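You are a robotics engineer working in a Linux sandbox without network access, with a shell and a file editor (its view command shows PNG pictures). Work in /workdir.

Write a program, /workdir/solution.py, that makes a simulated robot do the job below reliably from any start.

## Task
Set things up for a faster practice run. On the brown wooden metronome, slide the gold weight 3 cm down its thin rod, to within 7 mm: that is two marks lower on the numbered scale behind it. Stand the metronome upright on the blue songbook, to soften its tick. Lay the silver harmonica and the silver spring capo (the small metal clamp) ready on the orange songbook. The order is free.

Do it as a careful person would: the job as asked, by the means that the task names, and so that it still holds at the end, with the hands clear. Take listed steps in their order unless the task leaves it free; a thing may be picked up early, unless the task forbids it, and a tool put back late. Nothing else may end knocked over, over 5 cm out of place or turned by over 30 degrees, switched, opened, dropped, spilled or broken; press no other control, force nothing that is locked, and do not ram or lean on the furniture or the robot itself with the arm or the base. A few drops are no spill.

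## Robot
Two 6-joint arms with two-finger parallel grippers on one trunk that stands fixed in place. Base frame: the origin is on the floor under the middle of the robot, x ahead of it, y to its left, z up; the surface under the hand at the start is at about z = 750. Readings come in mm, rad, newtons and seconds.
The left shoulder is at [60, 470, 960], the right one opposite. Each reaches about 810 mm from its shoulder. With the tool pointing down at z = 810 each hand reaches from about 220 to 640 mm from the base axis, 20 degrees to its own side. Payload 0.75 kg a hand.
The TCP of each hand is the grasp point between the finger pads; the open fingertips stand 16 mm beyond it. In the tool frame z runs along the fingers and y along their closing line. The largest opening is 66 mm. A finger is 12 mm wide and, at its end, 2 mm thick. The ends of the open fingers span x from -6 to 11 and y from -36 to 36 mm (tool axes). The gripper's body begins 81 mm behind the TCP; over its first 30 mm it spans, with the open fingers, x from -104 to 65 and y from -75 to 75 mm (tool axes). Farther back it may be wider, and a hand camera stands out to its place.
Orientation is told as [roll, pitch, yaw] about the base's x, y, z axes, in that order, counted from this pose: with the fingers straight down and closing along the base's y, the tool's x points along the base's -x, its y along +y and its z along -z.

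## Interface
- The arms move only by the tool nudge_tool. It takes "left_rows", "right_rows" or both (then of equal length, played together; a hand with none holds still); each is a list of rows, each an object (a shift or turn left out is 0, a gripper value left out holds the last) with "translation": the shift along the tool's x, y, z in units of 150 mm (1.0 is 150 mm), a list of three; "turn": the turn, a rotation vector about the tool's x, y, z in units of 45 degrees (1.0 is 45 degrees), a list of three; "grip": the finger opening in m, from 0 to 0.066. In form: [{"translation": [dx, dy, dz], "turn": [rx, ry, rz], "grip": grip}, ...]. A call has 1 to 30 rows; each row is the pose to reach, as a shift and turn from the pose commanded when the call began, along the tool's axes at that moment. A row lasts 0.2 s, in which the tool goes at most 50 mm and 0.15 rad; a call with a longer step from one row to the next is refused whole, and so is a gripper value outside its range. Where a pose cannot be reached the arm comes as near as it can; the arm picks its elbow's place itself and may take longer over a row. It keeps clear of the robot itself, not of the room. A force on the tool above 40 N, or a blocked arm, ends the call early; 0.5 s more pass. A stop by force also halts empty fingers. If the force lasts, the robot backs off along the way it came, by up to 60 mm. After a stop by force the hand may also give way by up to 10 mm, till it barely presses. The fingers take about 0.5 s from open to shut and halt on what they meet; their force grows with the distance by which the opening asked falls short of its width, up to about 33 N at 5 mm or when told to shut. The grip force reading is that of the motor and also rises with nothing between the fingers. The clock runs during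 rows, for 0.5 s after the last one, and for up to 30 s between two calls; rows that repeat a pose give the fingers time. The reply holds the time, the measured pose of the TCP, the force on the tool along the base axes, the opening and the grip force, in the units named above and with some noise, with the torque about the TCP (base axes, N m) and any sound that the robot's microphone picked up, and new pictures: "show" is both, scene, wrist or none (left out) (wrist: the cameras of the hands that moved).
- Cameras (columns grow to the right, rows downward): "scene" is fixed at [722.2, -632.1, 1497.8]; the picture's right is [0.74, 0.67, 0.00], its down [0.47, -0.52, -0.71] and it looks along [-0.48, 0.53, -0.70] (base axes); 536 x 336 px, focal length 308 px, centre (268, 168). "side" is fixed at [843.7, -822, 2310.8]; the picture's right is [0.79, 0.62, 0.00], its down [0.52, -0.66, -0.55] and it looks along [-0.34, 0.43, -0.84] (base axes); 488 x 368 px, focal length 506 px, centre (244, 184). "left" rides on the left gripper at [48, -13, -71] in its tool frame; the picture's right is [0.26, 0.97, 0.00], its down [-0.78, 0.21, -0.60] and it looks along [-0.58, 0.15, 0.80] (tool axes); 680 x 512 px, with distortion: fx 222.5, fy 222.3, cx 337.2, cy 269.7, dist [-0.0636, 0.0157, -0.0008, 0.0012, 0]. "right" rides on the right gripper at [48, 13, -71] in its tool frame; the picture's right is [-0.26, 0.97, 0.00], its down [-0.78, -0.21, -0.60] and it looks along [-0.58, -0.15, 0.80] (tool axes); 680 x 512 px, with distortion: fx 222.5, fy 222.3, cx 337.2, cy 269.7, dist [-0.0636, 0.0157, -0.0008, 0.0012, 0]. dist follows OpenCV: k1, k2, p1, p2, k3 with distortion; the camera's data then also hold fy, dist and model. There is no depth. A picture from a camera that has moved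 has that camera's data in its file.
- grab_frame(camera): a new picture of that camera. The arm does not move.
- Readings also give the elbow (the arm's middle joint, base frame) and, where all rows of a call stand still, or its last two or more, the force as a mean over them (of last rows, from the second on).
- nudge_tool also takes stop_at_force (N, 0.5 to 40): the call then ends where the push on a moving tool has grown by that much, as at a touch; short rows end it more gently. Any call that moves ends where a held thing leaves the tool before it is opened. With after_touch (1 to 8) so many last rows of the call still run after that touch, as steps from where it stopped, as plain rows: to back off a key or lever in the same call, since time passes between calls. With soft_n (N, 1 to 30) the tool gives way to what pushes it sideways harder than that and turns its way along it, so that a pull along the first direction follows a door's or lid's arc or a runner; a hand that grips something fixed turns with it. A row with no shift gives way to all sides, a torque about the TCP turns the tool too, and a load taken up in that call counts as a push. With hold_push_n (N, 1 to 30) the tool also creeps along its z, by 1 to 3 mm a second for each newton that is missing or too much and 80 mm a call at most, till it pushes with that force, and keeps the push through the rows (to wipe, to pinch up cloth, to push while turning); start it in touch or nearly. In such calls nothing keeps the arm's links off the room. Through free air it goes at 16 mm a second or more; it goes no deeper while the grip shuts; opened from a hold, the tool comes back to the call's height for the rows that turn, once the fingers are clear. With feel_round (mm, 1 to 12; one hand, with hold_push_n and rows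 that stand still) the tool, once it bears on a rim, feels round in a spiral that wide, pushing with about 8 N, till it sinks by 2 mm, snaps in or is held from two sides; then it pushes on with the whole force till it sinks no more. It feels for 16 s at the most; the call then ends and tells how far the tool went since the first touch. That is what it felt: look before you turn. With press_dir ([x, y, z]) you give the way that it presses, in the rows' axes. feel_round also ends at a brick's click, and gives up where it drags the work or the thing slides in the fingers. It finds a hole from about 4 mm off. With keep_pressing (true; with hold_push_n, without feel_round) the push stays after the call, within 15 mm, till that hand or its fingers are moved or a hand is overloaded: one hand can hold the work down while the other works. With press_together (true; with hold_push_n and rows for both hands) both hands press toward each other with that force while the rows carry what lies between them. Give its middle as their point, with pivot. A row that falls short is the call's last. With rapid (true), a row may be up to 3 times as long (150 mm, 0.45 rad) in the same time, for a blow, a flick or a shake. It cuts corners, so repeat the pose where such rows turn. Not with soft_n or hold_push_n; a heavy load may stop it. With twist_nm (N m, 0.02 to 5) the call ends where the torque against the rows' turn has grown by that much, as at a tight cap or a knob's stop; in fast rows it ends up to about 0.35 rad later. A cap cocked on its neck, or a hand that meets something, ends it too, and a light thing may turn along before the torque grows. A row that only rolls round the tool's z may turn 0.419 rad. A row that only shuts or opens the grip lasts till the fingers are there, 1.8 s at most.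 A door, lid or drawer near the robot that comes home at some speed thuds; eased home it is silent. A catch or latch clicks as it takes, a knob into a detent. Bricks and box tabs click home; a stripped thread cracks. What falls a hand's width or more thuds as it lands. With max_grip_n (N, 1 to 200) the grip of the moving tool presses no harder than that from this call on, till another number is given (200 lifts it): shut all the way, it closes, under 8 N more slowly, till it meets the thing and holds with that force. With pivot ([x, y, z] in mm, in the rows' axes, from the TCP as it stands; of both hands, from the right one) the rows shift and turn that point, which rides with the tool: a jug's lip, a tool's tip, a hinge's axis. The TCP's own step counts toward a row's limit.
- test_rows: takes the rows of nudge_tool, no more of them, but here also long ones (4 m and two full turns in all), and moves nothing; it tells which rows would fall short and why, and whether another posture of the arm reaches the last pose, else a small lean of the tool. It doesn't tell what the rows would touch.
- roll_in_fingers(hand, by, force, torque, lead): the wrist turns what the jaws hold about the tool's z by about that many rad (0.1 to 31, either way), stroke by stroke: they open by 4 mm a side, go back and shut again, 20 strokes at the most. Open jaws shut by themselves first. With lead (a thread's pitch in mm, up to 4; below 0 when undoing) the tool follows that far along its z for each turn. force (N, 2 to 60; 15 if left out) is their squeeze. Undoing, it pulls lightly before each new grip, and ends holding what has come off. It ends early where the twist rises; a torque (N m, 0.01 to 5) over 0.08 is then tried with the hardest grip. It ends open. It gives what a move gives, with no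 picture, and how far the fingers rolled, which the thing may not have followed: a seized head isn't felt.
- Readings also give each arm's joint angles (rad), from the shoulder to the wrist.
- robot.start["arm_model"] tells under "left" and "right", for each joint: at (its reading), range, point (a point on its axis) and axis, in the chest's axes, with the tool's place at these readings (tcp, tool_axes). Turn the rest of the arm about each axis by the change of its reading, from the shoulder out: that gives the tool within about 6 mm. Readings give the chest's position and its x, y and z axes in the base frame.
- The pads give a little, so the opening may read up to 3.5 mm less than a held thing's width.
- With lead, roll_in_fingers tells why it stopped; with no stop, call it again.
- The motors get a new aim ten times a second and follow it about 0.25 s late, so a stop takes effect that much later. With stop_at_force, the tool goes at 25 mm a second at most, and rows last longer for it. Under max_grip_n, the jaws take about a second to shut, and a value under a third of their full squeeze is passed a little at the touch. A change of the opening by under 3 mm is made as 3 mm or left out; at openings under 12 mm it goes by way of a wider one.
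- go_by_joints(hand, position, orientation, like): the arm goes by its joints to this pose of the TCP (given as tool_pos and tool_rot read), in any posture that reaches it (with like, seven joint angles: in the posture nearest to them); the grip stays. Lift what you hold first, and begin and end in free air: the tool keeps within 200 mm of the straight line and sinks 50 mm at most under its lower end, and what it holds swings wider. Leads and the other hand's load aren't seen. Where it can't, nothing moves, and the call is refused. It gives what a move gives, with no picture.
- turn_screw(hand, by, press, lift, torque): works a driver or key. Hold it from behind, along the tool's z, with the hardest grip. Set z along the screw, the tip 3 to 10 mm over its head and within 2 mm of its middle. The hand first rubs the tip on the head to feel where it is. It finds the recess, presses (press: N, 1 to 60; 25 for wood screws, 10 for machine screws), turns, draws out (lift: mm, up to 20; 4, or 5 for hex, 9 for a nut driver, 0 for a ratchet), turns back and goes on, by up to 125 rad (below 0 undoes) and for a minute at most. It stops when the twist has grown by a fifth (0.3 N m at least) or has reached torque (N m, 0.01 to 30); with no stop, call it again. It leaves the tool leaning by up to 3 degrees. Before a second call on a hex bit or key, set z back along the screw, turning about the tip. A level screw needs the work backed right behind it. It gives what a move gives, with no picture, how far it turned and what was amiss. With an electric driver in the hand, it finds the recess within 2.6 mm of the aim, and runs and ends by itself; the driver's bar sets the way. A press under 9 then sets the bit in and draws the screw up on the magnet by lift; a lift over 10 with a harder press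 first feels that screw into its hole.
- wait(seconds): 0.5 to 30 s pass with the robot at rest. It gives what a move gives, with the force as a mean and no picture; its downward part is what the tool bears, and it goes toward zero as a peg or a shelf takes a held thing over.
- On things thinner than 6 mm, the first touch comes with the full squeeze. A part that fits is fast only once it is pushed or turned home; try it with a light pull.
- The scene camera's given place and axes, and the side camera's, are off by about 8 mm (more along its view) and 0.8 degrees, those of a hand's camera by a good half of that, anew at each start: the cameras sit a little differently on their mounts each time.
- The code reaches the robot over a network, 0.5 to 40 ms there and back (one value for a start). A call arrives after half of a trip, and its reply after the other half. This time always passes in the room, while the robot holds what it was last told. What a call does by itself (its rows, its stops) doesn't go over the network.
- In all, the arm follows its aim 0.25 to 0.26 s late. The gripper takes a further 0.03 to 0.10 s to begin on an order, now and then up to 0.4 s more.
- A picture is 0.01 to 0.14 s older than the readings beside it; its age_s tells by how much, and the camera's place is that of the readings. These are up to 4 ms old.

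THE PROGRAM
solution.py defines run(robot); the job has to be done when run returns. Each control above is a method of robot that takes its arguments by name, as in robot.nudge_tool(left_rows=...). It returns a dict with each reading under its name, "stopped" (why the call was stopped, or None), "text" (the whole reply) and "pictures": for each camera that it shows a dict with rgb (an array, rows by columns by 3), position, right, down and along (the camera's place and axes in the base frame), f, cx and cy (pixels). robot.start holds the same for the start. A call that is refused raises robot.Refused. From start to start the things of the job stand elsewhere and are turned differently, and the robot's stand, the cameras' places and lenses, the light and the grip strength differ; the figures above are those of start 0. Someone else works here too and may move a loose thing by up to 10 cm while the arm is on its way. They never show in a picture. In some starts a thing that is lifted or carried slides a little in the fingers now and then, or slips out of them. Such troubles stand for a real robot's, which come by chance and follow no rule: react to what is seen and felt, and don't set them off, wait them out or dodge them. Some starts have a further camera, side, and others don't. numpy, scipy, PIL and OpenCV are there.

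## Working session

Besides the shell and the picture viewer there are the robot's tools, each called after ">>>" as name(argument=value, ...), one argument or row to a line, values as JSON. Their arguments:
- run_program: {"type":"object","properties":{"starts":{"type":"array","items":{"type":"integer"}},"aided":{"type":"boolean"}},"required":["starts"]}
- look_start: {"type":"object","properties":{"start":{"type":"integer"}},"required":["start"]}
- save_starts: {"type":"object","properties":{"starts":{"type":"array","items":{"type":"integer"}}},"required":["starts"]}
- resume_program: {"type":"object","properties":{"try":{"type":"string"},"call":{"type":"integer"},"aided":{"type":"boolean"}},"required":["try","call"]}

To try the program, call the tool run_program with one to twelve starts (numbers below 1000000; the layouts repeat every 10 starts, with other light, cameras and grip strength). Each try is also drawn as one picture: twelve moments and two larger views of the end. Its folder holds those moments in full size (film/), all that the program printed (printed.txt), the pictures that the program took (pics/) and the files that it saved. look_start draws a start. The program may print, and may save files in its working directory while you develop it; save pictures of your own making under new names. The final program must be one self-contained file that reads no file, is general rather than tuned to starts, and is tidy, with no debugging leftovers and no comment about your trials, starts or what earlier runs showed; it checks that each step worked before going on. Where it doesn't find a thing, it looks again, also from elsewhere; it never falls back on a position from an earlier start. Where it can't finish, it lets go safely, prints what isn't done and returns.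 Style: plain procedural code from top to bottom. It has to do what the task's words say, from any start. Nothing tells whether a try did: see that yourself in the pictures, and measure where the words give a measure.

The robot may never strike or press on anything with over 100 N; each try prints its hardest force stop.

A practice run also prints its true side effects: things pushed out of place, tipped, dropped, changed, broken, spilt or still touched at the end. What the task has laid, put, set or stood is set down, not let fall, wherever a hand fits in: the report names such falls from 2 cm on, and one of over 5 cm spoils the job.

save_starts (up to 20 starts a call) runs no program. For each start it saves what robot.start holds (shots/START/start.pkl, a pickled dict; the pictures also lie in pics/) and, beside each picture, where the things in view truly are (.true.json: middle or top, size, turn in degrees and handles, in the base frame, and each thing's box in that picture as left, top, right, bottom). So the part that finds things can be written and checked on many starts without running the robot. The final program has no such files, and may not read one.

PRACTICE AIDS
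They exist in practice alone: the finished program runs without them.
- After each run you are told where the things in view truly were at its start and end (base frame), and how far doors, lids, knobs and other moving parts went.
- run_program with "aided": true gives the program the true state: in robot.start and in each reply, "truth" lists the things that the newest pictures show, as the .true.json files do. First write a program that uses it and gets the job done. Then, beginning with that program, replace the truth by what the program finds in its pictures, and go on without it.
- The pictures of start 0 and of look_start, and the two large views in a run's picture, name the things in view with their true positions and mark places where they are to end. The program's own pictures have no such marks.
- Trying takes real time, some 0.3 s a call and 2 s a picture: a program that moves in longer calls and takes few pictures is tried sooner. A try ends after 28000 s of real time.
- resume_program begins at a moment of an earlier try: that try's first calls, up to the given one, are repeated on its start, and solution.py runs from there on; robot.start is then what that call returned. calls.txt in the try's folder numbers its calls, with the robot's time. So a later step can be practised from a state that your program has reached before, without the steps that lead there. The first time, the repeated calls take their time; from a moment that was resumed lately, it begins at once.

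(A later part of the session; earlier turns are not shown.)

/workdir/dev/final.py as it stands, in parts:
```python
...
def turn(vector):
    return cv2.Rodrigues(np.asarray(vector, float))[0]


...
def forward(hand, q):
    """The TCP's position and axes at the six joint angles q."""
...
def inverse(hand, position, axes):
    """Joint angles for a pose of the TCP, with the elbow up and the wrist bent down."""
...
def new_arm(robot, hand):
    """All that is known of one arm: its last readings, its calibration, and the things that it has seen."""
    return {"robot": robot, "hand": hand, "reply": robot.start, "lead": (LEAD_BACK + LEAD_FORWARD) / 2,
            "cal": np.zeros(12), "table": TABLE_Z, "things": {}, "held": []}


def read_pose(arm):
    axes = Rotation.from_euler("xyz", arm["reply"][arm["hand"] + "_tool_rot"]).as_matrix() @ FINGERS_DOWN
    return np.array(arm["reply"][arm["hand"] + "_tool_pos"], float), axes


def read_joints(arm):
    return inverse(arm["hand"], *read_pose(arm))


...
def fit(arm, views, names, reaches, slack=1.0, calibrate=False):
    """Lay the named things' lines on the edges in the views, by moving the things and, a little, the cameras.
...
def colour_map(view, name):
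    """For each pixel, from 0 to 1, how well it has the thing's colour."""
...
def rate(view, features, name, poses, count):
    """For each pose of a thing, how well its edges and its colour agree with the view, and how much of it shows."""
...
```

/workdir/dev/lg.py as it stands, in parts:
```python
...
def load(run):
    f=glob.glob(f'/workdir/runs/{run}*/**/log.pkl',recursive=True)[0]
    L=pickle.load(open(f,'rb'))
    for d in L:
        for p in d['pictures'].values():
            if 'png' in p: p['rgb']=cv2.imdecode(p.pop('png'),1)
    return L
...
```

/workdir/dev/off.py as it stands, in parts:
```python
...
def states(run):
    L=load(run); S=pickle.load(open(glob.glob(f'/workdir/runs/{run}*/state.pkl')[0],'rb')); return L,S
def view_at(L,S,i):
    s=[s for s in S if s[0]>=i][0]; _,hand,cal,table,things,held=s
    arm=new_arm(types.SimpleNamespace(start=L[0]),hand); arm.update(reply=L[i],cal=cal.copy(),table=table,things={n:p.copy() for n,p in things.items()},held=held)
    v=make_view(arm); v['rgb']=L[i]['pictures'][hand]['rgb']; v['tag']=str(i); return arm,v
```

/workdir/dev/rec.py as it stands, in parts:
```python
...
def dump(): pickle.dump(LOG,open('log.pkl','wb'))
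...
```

View /workdir/view/a.png

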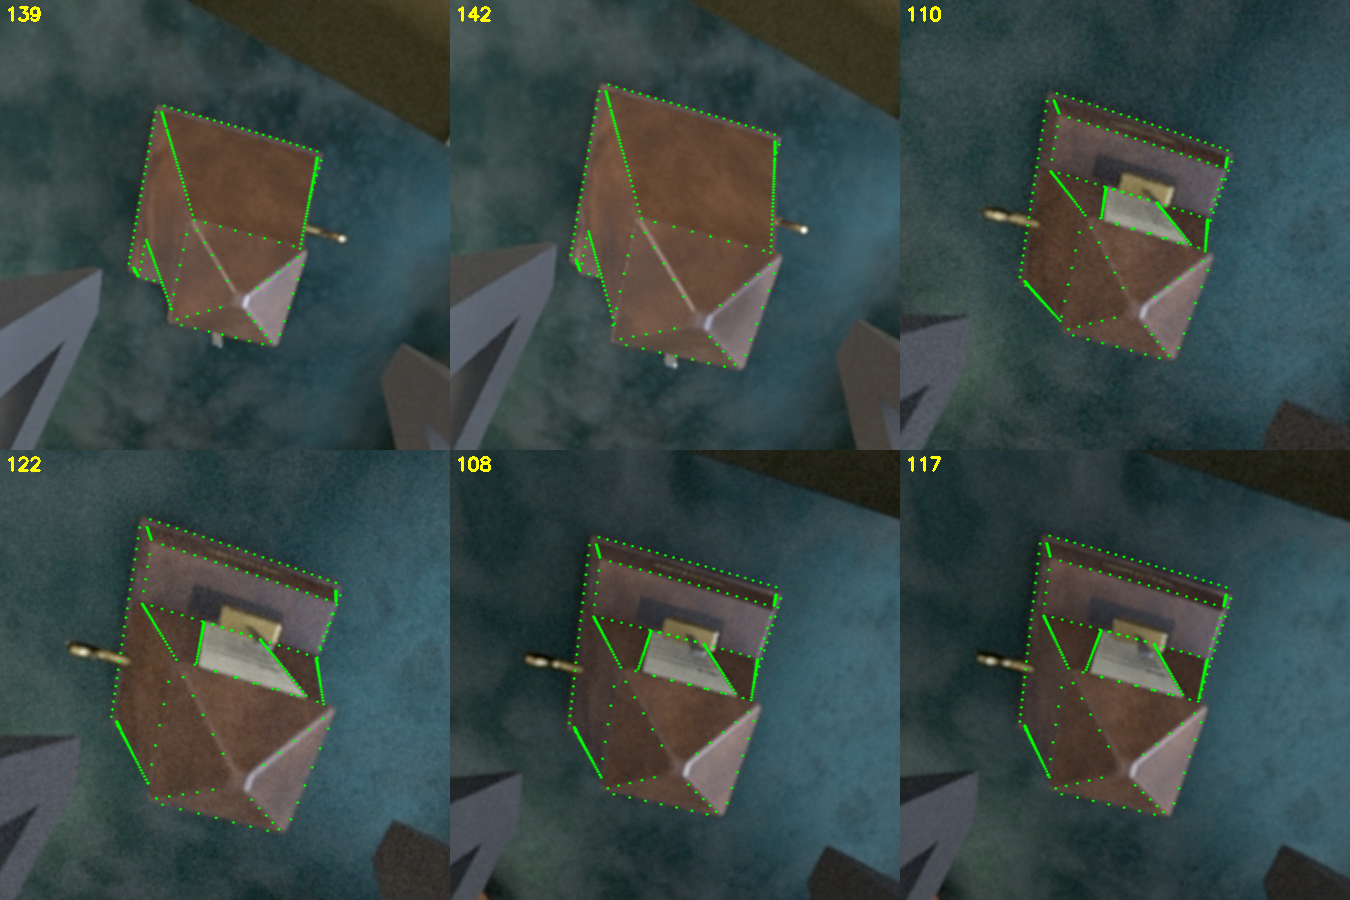

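```bash
cd /workdir/dev; cat > t15.py <<'E'
from off import *
def loadq(run):
    return pickle.load(open(glob.glob(f'/workdir/runs/{run}*/log.pkl')[0],'rb'))
for run in ['008_start0']+[f'009_start{s}' for s in range(1,10)]:
    L=loadq(run)
    for hand in ('left','right'):
        arm=new_arm(types.SimpleNamespace(start=L[0]),hand); p,r=forward(hand,read_joints(arm)+arm['lead']); D=[];I=[]
        for i,d in enumerate(L[1:],1):
            if hand+'_rows' not in d['args']: continue
            row=d['args'][hand+'_rows'][1]; arm['reply']=d
            p,r=p+r@np.array(row.get('translation',[0,0,0]))*150,r@turn(np.array(row.get('turn',[0,0,0]))*np.pi/4)
            if d['stopped']: p,r=read_pose(arm)
            D.append((inverse(hand,p,r)-read_joints(arm))*1000);I.append(i)
        D=np.array(D); n=len(D)//4
        print(run[-6:],hand[0],'first',np.median(D[:n],0).round(),'last',np.median(D[-n:],0).round(),'min',D.min(0).round(),'max',D.max(0).round())
E
python3 t15.py; grep -h -i -o "fell short.\{0,100\}\|short.\{0,80\}" ../runs/009*/calls.txt | sort | uniq -c | head; head -5 ../runs/009_start2/calls.txt
```

```text
start0 l first [ -0.  -5. -21.   0.   1.   0.] last [ -4. -16.  -3.  -1.   2.   3.] min [-13. -56. -46. -10. -15. -15.] max [ 6.  4. 14. 16. 23. 18.]
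start0 r first [-2. -9.  0.  0. -1.  3.] last [ 2. -3. -4.  1. -1.  2.] min [ -5. -51. -64.  -6. -12.  -9.] max [ 8.  8. 13.  9. 32. 14.]
start1 l first [ -1.  -6. -15.   1.   0.   1.] last [  1. -16. -13.  -3.   3.  -1.] min [ -6. -50. -54. -16. -15.  -9.] max [ 7.  5. 14. 12. 29.  9.]
start1 r first [ -1.  -5. -10.   1.   1.   0.] last [ -1. -13. -13.   0.  -4.  -1.] min [-11. -54. -48. -11. -11. -12.] max [ 7.  7.  5. 11. 27.  9.]
start2 l first [ -3. -35.  13.  -2. -10.   4.] last [ -5. -43.   3.  -0.  -5.  -4.] min [-13. -79. -17. -14. -59. -11.] max [ 8. -9. 97. 10.  8. 14.]
start2 r first [  1.  -6. -10.  -1.  -1.   3.] last [ 0.  9. -0.  1.  2. -1.] min [ -5. -44. -52.  -7. -12. -22.] max [ 9. 40. 12. 12. 30. 14.]
start3 l first [ -2. -18.  -9.  -0.  -2.  -1.] last [ 2. -8. -5.  5. -2.  2.] min [ -6. -45. -58. -10. -15. -11.] max [ 9. 14. 12. 16. 29. 16.]
start3 r first [ -1.  -8. -10.   0.  -0.  -3.] last [ -2. -28. -11.   0.   2.  -1.] min [-14. -48. -27. -13. -14. -17.] max [ 5.  3. 11. 14. 13. 10.]
start4 l first [  7. -29.   3.  -6.  -5.  -1.] last [  1. -26.  -3. -14.   1.   8.] min [-12. -56. -22. -26. -23. -13.] max [14. -1. 12. 14. 10. 21.]
start4 r first [-4. -5. -7.  2.  1. -1.] last [ 0.  9.  2.  3. -2. -1.] min [ -6. -45. -23. -10. -12. -12.] max [ 6. 18.  8.  9. 12. 11.]
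start5 l first [ -0. -24.  -4.  -3.  -2.   1.] last [ 1. -6. -4.  2.  5. -3.] min [-10. -51. -41. -29. -17. -13.] max [ 9.  4. 13. 14. 18. 26.]
start5 r first [  1. -15.  -3.  -2.  -3.   3.] last [ -0. -26.  -9.  -1.   2.   2.] min [ -4. -49. -30. -45. -15.  -7.] max [36.  6. 13. 10. 16. 62.]
start6 l first [ -3. -16.  -3.   2.  -1.   1.] last [  1. -13.  -8.  -4.   3.   0.] min [-12. -54. -42. -15. -12. -12.] max [10.  7.  6. 11. 18. 19.]
start6 r first [-0. -5. -2. -1. -1.  2.] last [ -0. -31.  -7.   2.   1.  -1.] min [ -6. -49. -24. -14. -11.  -9.] max [ 6. -0.  7.  8. 12. 12.]
start7 l first [-1. -5. -8.  1.  3.  1.] last [  1. -14. -11.  -5.   4.  -4.] min [-10. -58. -36. -15.  -8. -11.] max [ 4.  4.  6.  9. 14. 10.]
start7 r first [ -2.  -7. -11.   1.   3.   3.] last [ -1. -23. -12.   3.   6.  -2.] min [ -7. -47. -41.  -9. -16. -11.] max [14.  4. 10. 11. 18. 15.]
start8 l first [ -0. -18.  -4.  -2.  -0.   1.] last [ 4. -5. -9. -7.  1.  9.] min [-11. -44. -31. -27. -12.  -8.] max [19.  5.  9. 12. 12. 28.]
start8 r first [ -2. -12.  -7.   1.   3.  -1.] last [ -0.  -6. -10.   1.   2.  -1.] min [ -6. -43. -32. -29. -14. -10.] max [24.  6.  6.  9. 13. 44.]
start9 l first [ -1.  -8. -14.  -2.   1.   1.] last [  1. -11.  -8.  -1.   1.   7.] min [ -9. -48. -35. -18. -15. -12.] max [10. -1.  7. 11. 15. 23.]
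start9 r first [-3. -8. -8.  2.  2.  0.] last [-1. -9. -8.  1.  4.  1.] min [-10. -51. -48.  -9. -12. -19.] max [ 5. 13.  9. 13. 28. 10.]
1 2.0 s nudge_tool
2 3.0 s nudge_tool
3 4.1 s nudge_tool
4 4.8 s nudge_tool
5 8.9 s nudge_tool
```

```bash
cd /workdir/runs; for r in 008_start0 009_start{1..9}; do echo -n "$r: "; grep -B3 "set_grip 0" $r/dev.txt | grep -E "glide|set_grip" | head -6 | sed -E 's/.*err \[ *[-0-9.]+ +[-0-9.]+ +([-0-9.]+) *\] F \[.*, (.*)\].*/ez \1 Fz \2/; s/.*set_grip 0 -> ([0-9.]+ [0-9.]+).*/w \1 |/' | tr '\n' ' '; echo; done; grep -h "find_weight" 009_start*/dev.txt | sed 's/.*->//' | tr -d '\n' | cut -c1-1500
```

```text
008_start0: ez 0.3 Fz 6.4 w 25.90 32.8 | ez 0.2 Fz 4.6 w 27.00 33.2 | ez 1.9 Fz -0.2 w 47.80 33.1 | 
009_start1: ez -1. Fz -1.3 w 25.20 33.2 | ez -0.7 Fz 1.3 w 27.20 32.7 | ez -0.8 Fz 6.7 w 49.60 32.6 | 
009_start2: ez 2.1 Fz 30.1 w 30.10 0.1 | ez 2.5 Fz 22.7 w 25.30 32.0 | ez 1. Fz 8.5 w 27.20 31.8 | 
009_start3: ez -0.9 Fz 7.9 w 25.50 27.6 | ez -1.2 Fz -4.4 w 27.30 27.6 | ez -0.1 Fz 6.3 w 48.90 28.0 | 
009_start4: ez 0. Fz 6.9 w 26.20 32.8 | ez -0.8 Fz 2.0 w 27.10 33.0 | ez -1. Fz 6.1 w 27.10 33.2 | 
009_start5: ez -0.4 Fz 5.4 w 24.90 33.3 | ez -0.8 Fz 4.1 w 27.00 33.6 | w 17.70 9.9 | w 17.80 9.9 | 
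009_start6: ez -1. Fz 7.5 w 25.60 33.2 | ez -1.1 Fz -4.8 w 27.20 32.5 | ez 0.1 Fz 6.7 w 48.80 32.9 | 
009_start7: ez -1.1 Fz -0.3 w 25.30 33.2 | ez -1.8 Fz -9.4 w 27.00 33.7 | ez -4.1 Fz 0.9 w 50.00 32.5 | 
009_start8: ez -1.6 Fz -3.3 w 25.50 20.4 | ez -0. Fz 4.7 w 27.20 21.0 | w 17.80 10.5 | 
009_start9: ez -0.5 Fz -1.8 w 25.50 29.3 | ez -0.9 Fz 5.6 w 27.00 28.9 | ez -0.9 Fz -2.5 w 49.00 28.9 | 
 [  0. -29. 142.]  [  0. -29. 142.]  [ -0.5 -29.  142. ]  [ -0.5 -29.  142. ]  [  0. -29. 111.]  [ 11.5 -29.  174.5]  [ 11.5 -29.  174.5]  [ 11.5 -29.  174.5]  [ 11.5 -29.  174.5]  [ 12.  -29.  174.5]  [  0. -29. 142.]  [  0.5 -29.  142.5]  [  0. -29. 142.]  [ -0.5 -29.  143. ]  [ -0.5 -29.  113.5]  [ -0.5 -29.  142.5]  [ -0.5 -29.  142.5]  [ -0.5 -29.  142.5]  [ -1.  -29.  142.5]  [ -1. -29. 113.]  [  0.5 -29.  141.5]  [  0. -29. 140.]  [  0. -29. 140.]  [ -0.5 -29.  140. ]  [  1.5 -29.  139.5]  [  1. -29. 140.]  [ -0.5 -29.  140. ]  [  0.  -29.  140.5]  [ -1.5 -29.  110.5]  [  0. -29. 142.]  [  0.5 -29.  142. ]  [  0. -29. 142.]  [  0.  -29.  141.5]  [  0. -29. 113.]  [ -0.5 -29.  142.5]  [  0. -29. 143.]  [  0.5 -29.  143. ]  [  0.  -29.  143.5]  [  0.  -29.  111.5]  [  0. -29. 142.]  [  0. -29. 142.]  [  0. -29. 142.]  [  0.  -29.  142.5]  [  0.  -29.  111.5]  [  0.5 -29.  142.5]  [  0.  -29.  142.5]  [  0. -29. 142.]  [  0.  -29.  142.5]  [  0.  -29.  110.5] 
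```

```bash
cd /workdir/runs; sed -n '/bring harmonica/,/calibrate blue/p' 009_start4/dev.txt | grep -v -e 'swing  -> True' -e agreement | cut -c1-140 | sed -n '5,28p'; echo; for s in 1 3 4 6 7 9; do echo -n "$s: "; grep -E "take|lies_on" 009_start$s/dev.txt | sed -E 's/ *\[[0-9]+\] //; s/ (orange|blue) book//; s/ -> /:/; s/lies_on/on/' | tr '\n' ' '; echo; done; cd ../dev; cat > t16.py <<'E'
from off import *
import sys
def loadq(run): return pickle.load(open(glob.glob(f'/workdir/runs/{run}*/log.pkl')[0],'rb'))
def tr(run,name,hand,a,b):
    L=loadq(run)
    for i in range(a,b):
        d=L[i];print(i,d['tag'][:14],d['time'],d[hand+'_tool_pos'],d[hand+'_wrist_force'],d[hand+'_grip_width'],d[hand+'_gripper_force'],[(t['centre'],t.get('foot_top_z'),t.get('yaw'),t.get('tilt')) for t in d.get('truth',[]) if t['name'].endswith(name)],d['stopped'] or '',d.get('sound',''))
if __name__=='__main__': tr(sys.argv[1],sys.argv[2],sys.argv[3],int(sys.argv[4]),int(sys.argv[5]))
E
```

```text
 [60] carry harmonica orange book -> True 
  [60] plan_carry harmonica orange book -> ((0,0.00),[ 451.84 -139.17  761.76    1.6 ]) 
  [60] take harmonica -> True 
   [61] track harmonica -> ok [ 444.8 -317.5  750.1] 40.9
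   [62] glide  -> True to [ 447. -315.  798.] err [-0.8 -0.5 -0.7] F [0.9, -0.4, 7.1] 
   [63] track harmonica -> ok [ 444.8 -317.5  750.1] 41.0
   [64] glide  -> True to [ 447. -315.  770.] err [ 0.2  1.2 -0.8] F [-10.7, -3.1, 2.0] 
   [66] track harmonica -> ok [ 444.4 -317.6  750.1] 40.6
   [67] set_grip 0 -> 27.10 33.0
  [68] glide  -> True to [ 449. -314.  802.] err [0.5 0.1 0.1] F [-2.2, -0.9, -10.5] 
  [71] let_go harmonica -> None 
   [71] set_grip 46 -> 45.80 0.0
   [72] glide  -> True to [ 451. -279.  877.] err [-1.7 -0.7 -0.8] F [-1.0, 0.1, -8.7] 
 [73] find orange book -> True [ 401.9 -140.4  750.1] 91.5
  [73] glide  -> True to [ 449. -279. 1030.] err [ 0.7 -0.7  0.9] F [0.7, 0.3, -8.2] 
 [76] find harmonica -> True [ 448.7 -298.2  750.1] 43.4
 [78] lies_on harmonica orange book -> False 
 [78] carry harmonica orange book -> True 
  [78] plan_carry harmonica orange book -> ((0,0.00),[ 451.86 -139.09  761.76    1.6 ]) 
  [78] take harmonica -> False 
   [79] track harmonica -> ok [ 449.5 -299.1  750.1] 42.6
   [80] glide  -> True to [ 452. -297.  798.] err [ 0.1  0.4 -0.2] F [3.1, 1.8, 6.4] 
   [81] track harmonica -> None [ 449.5 -299.1  750.1] 42.6
  [82] let_go harmonica -> None 

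1: on capo:False  take capo:True  on capo:True  on harmonica:False  take harmonica:True  on harmonica:True  on metronome:False  take metronome:True  on metronome:True  
3: on capo:False  take capo:True  on capo:True  on harmonica:False  take harmonica:True  on harmonica:True  on metronome:False  take metronome:True  on metronome:True  
4: on capo:False  take capo:True  on capo:True  on harmonica:False  take harmonica:True  on harmonica:False  take harmonica:False  on harmonica:False  take harmonica:True  on harmonica:True  on metronome:False  take metronome:True  on metronome:True  
6: on capo:False  take capo:True  on capo:True  on harmonica:False  take harmonica:True  on harmonica:True  on metronome:False  take metronome:True  on metronome:True  
7: on capo:False  take capo:True  on capo:True  on harmonica:False  take harmonica:True  on harmonica:True  on metronome:False  take metronome:True  on metronome:True  
9: on capo:False  take capo:True  on capo:True  on harmonica:False  take harmonica:True  on harmonica:True  on metronome:False  take metronome:True  on metronome:True  
```

```bash
cd /workdir/dev; python3 t16.py 009_start4 harmonica right 68 83; python3 - <<'E'
from t16 import *
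L=loadq('009_start4'); print(L[71]['text'][:260])
# all carries: change of the held thing relative to the tool
for run in ['008_start0']+[f'009_start{s}' for s in range(1,10)]:
    L=loadq(run);out=[]
    for i,d in enumerate(L):
        for hand in ('left','right'):
            if hand+'_rows' in d['args'] and d[hand+'_gripper_force']>15 and 'truth' in d:
                n=[x for x in ('capo','harmonica','metronome') if x in d['tag']]
                if not n: continue
                t=[t for t in d['truth'] if t['name'].endswith(n[0])]
                if t: out.append('%s%d:%.0f/%s/%.0f'%(n[0][0],i,d[hand+'_tool_pos'][2]-t[0]['centre'][2],t[0].get('tilt',0),d[hand+'_grip_width']))
    print(run[-6:],' '.join(out))
E
grep -E "find_weight|reach_weight|set_grip|track" <(sed -n '/slide_weight/,$p' ../runs/009_start5/dev.txt) | cut -c1-100 | sed -n '10,24p'
```

```text
68 take harmonica 143.8 [453.4, -310.3, 770.8] [-9.8, -3.6, 0.0] 27.1 33.0 [([450.0, -315.0, 761.0], [750.0, 771.0], 41.0, 0)]  
69 carry harmonic 145.5 [450.9, -311.1, 797.0] [-0.9, -0.5, -8.9] 27.1 32.9 [([447.0, -317.0, 787.0], [776.0, 798.0], 41.0, 1)]  
70 carry harmonic 146.4 [453.8, -310.1, 802.9] [-2.2, -0.9, -10.5] 27.1 33.5 [([450.0, -316.0, 793.0], [782.0, 803.0], 41.0, 0)]  
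71 carry harmonic 148.2 [455.4, -274.1, 808.7] [6.9, 3.1, 1.2] 0.0 24.9 [([454.0, -298.0, 760.0], [750.0, 771.0], 42.0, 0)] stopped in row 4 (right hand): the held thing left the tool; the commanded pose is now the measured one 
72 let_go harmoni 149.6 [455.3, -274.3, 808.6] [5.4, 2.0, 0.6] 45.8 0.0 [([454.0, -298.0, 760.0], [750.0, 771.0], 42.0, 0)]  
73 let_go harmoni 151.1 [453.4, -274.8, 877.8] [-1.0, 0.1, -8.7] 45.8 0.0 [([454.0, -298.0, 760.0], [750.0, 771.0], 42.0, 0)]  
74 find orange bo 152.8 [453.7, -275.3, 1032.0] [0.7, 0.3, -8.2] 45.8 0.2 [([454.0, -298.0, 760.0], [750.0, 771.0], 42.0, 0)]  
75 find orange bo 155.2 [387.8, -146.6, 1037.1] [-10.7, -12.2, -5.7] 29.7 0.1 [([454.0, -298.0, 760.0], [750.0, 771.0], 42.0, 0)]  
76 find orange bo 155.9 [387.9, -146.5, 1037.2] [-9.8, -10.6, -5.1] 29.7 0.1 [([454.0, -298.0, 760.0], [750.0, 771.0], 42.0, 0)]  
77 find harmonica 159.3 [438.1, -282.8, 1032.1] [15.2, 8.7, 4.9] 29.7 0.0 [([454.0, -298.0, 760.0], [750.0, 771.0], 42.0, 0)]  
78 find harmonica 160.1 [438.0, -283.0, 1032.0] [15.4, 8.1, 5.3] 29.7 0.1 [([454.0, -298.0, 760.0], [750.0, 771.0], 42.0, 0)]  
79 take harmonica 164.2 [457.6, -289.8, 854.4] [2.2, 2.0, 6.0] 49.7 0.0 [([454.0, -298.0, 760.0], [750.0, 771.0], 42.0, 0)]  
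80 track harmonic 164.9 [457.4, -289.9, 854.2] [2.7, 0.3, 5.2] 49.7 0.0 [([454.0, -298.0, 760.0], [750.0, 771.0], 42.0, 0)]  
81 take harmonica 167.2 [456.8, -292.3, 798.9] [3.1, 1.8, 6.4] 49.7 0.0 [([472.0, -368.0, 760.0], [750.0, 771.0], 43.0, 0)]  
82 track harmonic 168.0 [456.7, -292.4, 798.7] [3.4, 1.6, 4.7] 49.7 0.1 [([472.0, -368.0, 760.0], [750.0, 771.0], 43.0, 0)]  
time: 148.2
left_tool_pos: [295.0, 451.7, 1065.8]
left_tool_rot: [-0.005, -0.014, 0.002]
left_wrist_force: [0.9, -0.3, -0.4]
left_moment: [-0.01, 0.0, 0.02]
left_grip_width: 66.0
left_gripper_force: 0.1
left_joint angles: [0.075, -0.417, 0.0, 1.963, 0.003, 1.5
start0 c39:13/0/26 c40:16/14/25 c41:17/15/25 c42:18/13/25 c44:16/7/25 c45:17/6/25 h63:11/0/27 h64:10/1/27 h65:10/0/27 h66:11/0/27 h67:11/0/27 h69:11/0/27 h70:12/0/27 m116:77/0/48 m117:77/0/48 m118:82/1/45 m119:80/2/45 m121:80/2/45 m122:80/1/45
start1 c40:13/0/25 c41:12/0/25 c42:13/0/25 c43:14/1/25 c44:14/1/25 c46:14/1/25 c47:13/0/25 h67:11/0/27 h68:11/0/27 h69:11/0/27 h70:14/1/27 h72:14/0/27 h73:14/0/27 m116:69/0/50 m117:69/1/50 m118:69/0/50 m119:76/1/46 m121:80/1/45 m122:80/0/45
start2 c68:11/0/25 c69:12/2/25 c70:11/2/25 c71:11/1/25 c73:11/2/25 c74:10/0/25 h94:5/1/27 h95:6/2/27 h96:6/1/27 h97:5/1/27 h99:6/1/27 h100:6/0/27
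start3 c39:10/1/26 c40:11/1/26 c41:11/1/26 c42:11/1/26 c43:11/2/26 c45:11/1/26 c46:12/1/26 h66:9/0/27 h67:9/0/27 h68:9/0/27 h69:9/1/27 h70:9/0/27 h72:10/1/27 h73:9/0/27 m120:71/0/49 m121:71/1/49 m122:71/0/49 m123:72/1/49 m124:72/1/49 m126:72/1/49 m127:72/0/49
start4 c43:12/0/26 c44:13/1/26 c45:13/0/26 c46:14/0/26 c48:13/0/26 c49:13/0/26 h68:10/0/27 h69:10/1/27 h70:10/0/27 h71:49/0/0 h96:9/0/27 h97:10/1/27 h98:10/0/27 h99:12/0/27 h101:12/1/27 h102:13/0/27 h103:12/1/27 h104:12/1/27 h105:13/0/27 m151:72/0/48 m152:72/1/48 m153:72/0/48 m154:74/1/48 m156:81/1/45 m157:81/0/45
start5 c38:11/0/25 c39:11/1/25 c40:11/0/25 c41:10/1/25 c43:9/0/25 c44:10/0/25 h63:8/0/27 h64:6/1/27 h65:6/0/27 h66:6/1/27 h67:5/0/27 h69:5/0/27 h70:5/0/27 h71:4/1/27 h72:5/0/27 h73:5/1/27
start6 c38:11/0/26 c39:12/1/26 c40:12/1/25 c41:12/1/25 c43:12/1/25 c44:12/1/24 h65:9/0/27 h66:9/1/27 h67:10/0/27 h68:10/1/27 h69:9/0/27 h71:10/0/27 h72:8/0/27 m114:70/0/49 m115:70/1/49 m116:70/1/49 m117:71/1/49 m119:70/0/49 m120:71/0/49
start7 c39:12/0/25 c40:13/0/25 c41:13/0/25 c43:14/0/25 c44:13/0/25 h66:9/0/27 h67:9/0/27 h68:11/1/27 h69:10/0/27 h71:11/1/27 h72:10/0/27 m117:68/0/50 m118:67/1/50 m119:67/0/50 m120:70/1/50 m121:70/1/50 m123:70/1/50 m124:70/1/50
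start8 c42:11/0/26 c43:11/1/26 c44:10/1/26 c46:10/1/26 c47:10/1/26 h65:10/0/27 h66:10/0/27 h67:10/0/27 h68:9/1/27 h70:8/0/27 h71:10/0/27
start9 c43:12/0/26 c44:11/1/26 c45:12/0/26 c46:12/1/25 c47:12/1/25 c49:11/1/25 c50:11/1/25 c51:11/1/25 c52:11/1/25 c53:12/1/25 h71:8/0/27 h72:8/0/27 h73:8/0/27 h74:7/0/27 h75:8/1/27 h77:7/1/27 h78:8/1/27 h79:7/1/27 h80:7/0/27 m125:72/0/49 m126:72/1/49 m127:72/0/49 m128:72/0/49 m129:73/0/49 m131:72/0/49 m132:73/0/49
 [170] set_grip 0 -> 17.70 9.9
 [171] set_grip 34 -> 33.80 0.1
 [174] find_weight  -> [  1.5 -29.  139.5] 
  [174] track metronome -> ok [515.6 418.5 750. ] -87.7
 [175] reach_weight 1.13 -> True 
  [179] find_weight  -> [  1. -29. 140.] 
   [179] track metronome -> ok [516.8 419.8 750. ] -84.6
  [182] find_weight  -> [ -0.5 -29.  140. ] 
   [182] track metronome -> ok [516.7 420.3 750. ] -83.8
  [184] find_weight  -> [  0.  -29.  140.5] 
   [184] track metronome -> ok [517.9 418.4 750. ] -85.5
 [185] set_grip 0 -> 17.80 9.9
 [187] set_grip 34 -> 33.80 0.0
 [190] find_weight  -> [ -1.5 -29.  110.5] 
  [190] track metronome -> ok [518.7 418.9 750. ] -84.8
```

```bash
cd /workdir/dev; cat > t17.py <<'E'
from off import *
import off
rng=np.random.default_rng(0)
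def fm(view,name,mode):
    img=view['image']
    if mode>=2: img=np.sqrt(img+5)*20
    gx, gy = (cv2.Sobel(img, -1, *order) / 8 for order in ((1, 0), (0, 1)))
    power=(gx*gx+gy*gy).sum(2)
    med=np.median(power[view['free']>.5])
    power=power+[25,6,25,8][mode]
    layers = np.stack([(gx * gx - gy * gy).sum(2) / power, 2 * (gx * gy).sum(2) / power, 2 * colour_map(view, name) - 1], 2) * view["free"][..., None]
    layers = cv2.GaussianBlur(layers, (0, 0), 1); layers[..., :2] *= np.hypot(1, 0.5)
    return np.dstack([layers, view["free"]]).astype(np.float32),med
out=[]
for run in ['008_start0']+[f'009_start{s}' for s in range(1,10)]:
    L,S=states(run)
    for i,hand,cal,table,things,held in S:
        tag=L[i]['tag']
        if not tag.startswith('track') or hand not in L[i]['pictures']: continue
        name=tag[6:]
        if run[-1]=='2' and i>200 or (run[-1]=='4' and i==82): continue
        arm,v=view_at(L,S,i); fit(arm,[v],[name],(4,3,2)); p0=arm['things'][name].copy()
        F=[fm(v,name,m) for m in range(4)]
        def ag(p):
            r=np.array([np.ravel(rate(v,f[0],name,p[None],500)) for f in F]); return np.r_[r[:,0]/max(r[0,2],.2),r[0,1]/max(r[0,2],.2),r[0,2]]
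        out.append((run,i,name,len(held),1,ag(p0),F[0][1]))
        for k in range(2):
            a=rng.uniform(0,7);d=rng.uniform(20,60); q=p0+[d*np.cos(a),d*np.sin(a),0,rng.normal()*0.3*k]
            arm['things'][name]=q.copy(); v['slack']=np.zeros(6); fit(arm,[v],[name],(9,6,4,3,2)); p=arm['things'][name]
            if np.linalg.norm(p[:2]-q[:2])<12: out.append((run,i,name,len(held),0,ag(p),F[0][1]))
pickle.dump(out,open('ag.pkl','wb'))
for name in ('capo','harmonica','metronome','orange book','blue book'):
    T=np.array([o[5] for o in out if o[2]==name and o[4]]);Fa=np.array([o[5] for o in out if o[2]==name and not o[4]])
    print(name,len(T),len(Fa),'true min',T.min(0),'p10',np.percentile(T,10,axis=0),'\n    false max',Fa.max(0),'p90',np.percentile(Fa,90,axis=0))
print(np.percentile([o[6] for o in out],[0,10,50,90,100]))
E
time python3 t17.py
```

```text
capo 33 66 true min [0.74 0.8  0.76 0.8  0.81 0.87] p10 [0.75 0.82 0.8  0.84 0.82 0.88] 
    false max [0.3  0.34 0.31 0.36 0.32 1.  ] p90 [0.21 0.27 0.24 0.28 0.21 1.  ]
harmonica 34 67 true min [0.46 0.54 0.51 0.56 0.44 1.  ] p10 [0.54 0.62 0.56 0.62 0.58 1.  ] 
    false max [0.43 0.44 0.43 0.43 0.58 1.  ] p90 [0.26 0.27 0.27 0.27 0.39 1.  ]
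metronome 96 192 true min [0.4  0.52 0.48 0.54 0.27 0.42] p10 [0.42 0.53 0.49 0.56 0.51 0.55] 
    false max [0.27 0.3  0.29 0.31 0.9  1.  ] p90 [0.15 0.18 0.16 0.18 0.37 1.  ]
orange book 21 41 true min [ 0.52  0.54  0.52  0.53 -0.25  0.13] p10 [0.58 0.61 0.58 0.61 0.48 0.28] 
    false max [0.42 0.45 0.43 0.46 0.88 0.68] p90 [0.11 0.13 0.14 0.12 0.36 0.58]
blue book 7 14 true min [0.87 0.94 0.87 0.93 0.53 0.32] p10 [0.9  0.96 0.91 0.95 0.58 0.42] 
    false max [0.79 0.82 0.8  0.82 0.58 0.6 ] p90 [0.32 0.33 0.33 0.33 0.3  0.58]
[0.78 1.88 3.08 5.9  8.9 ]
real	1m7.913s
user	1m7.574s
sys	0m0.412s
```

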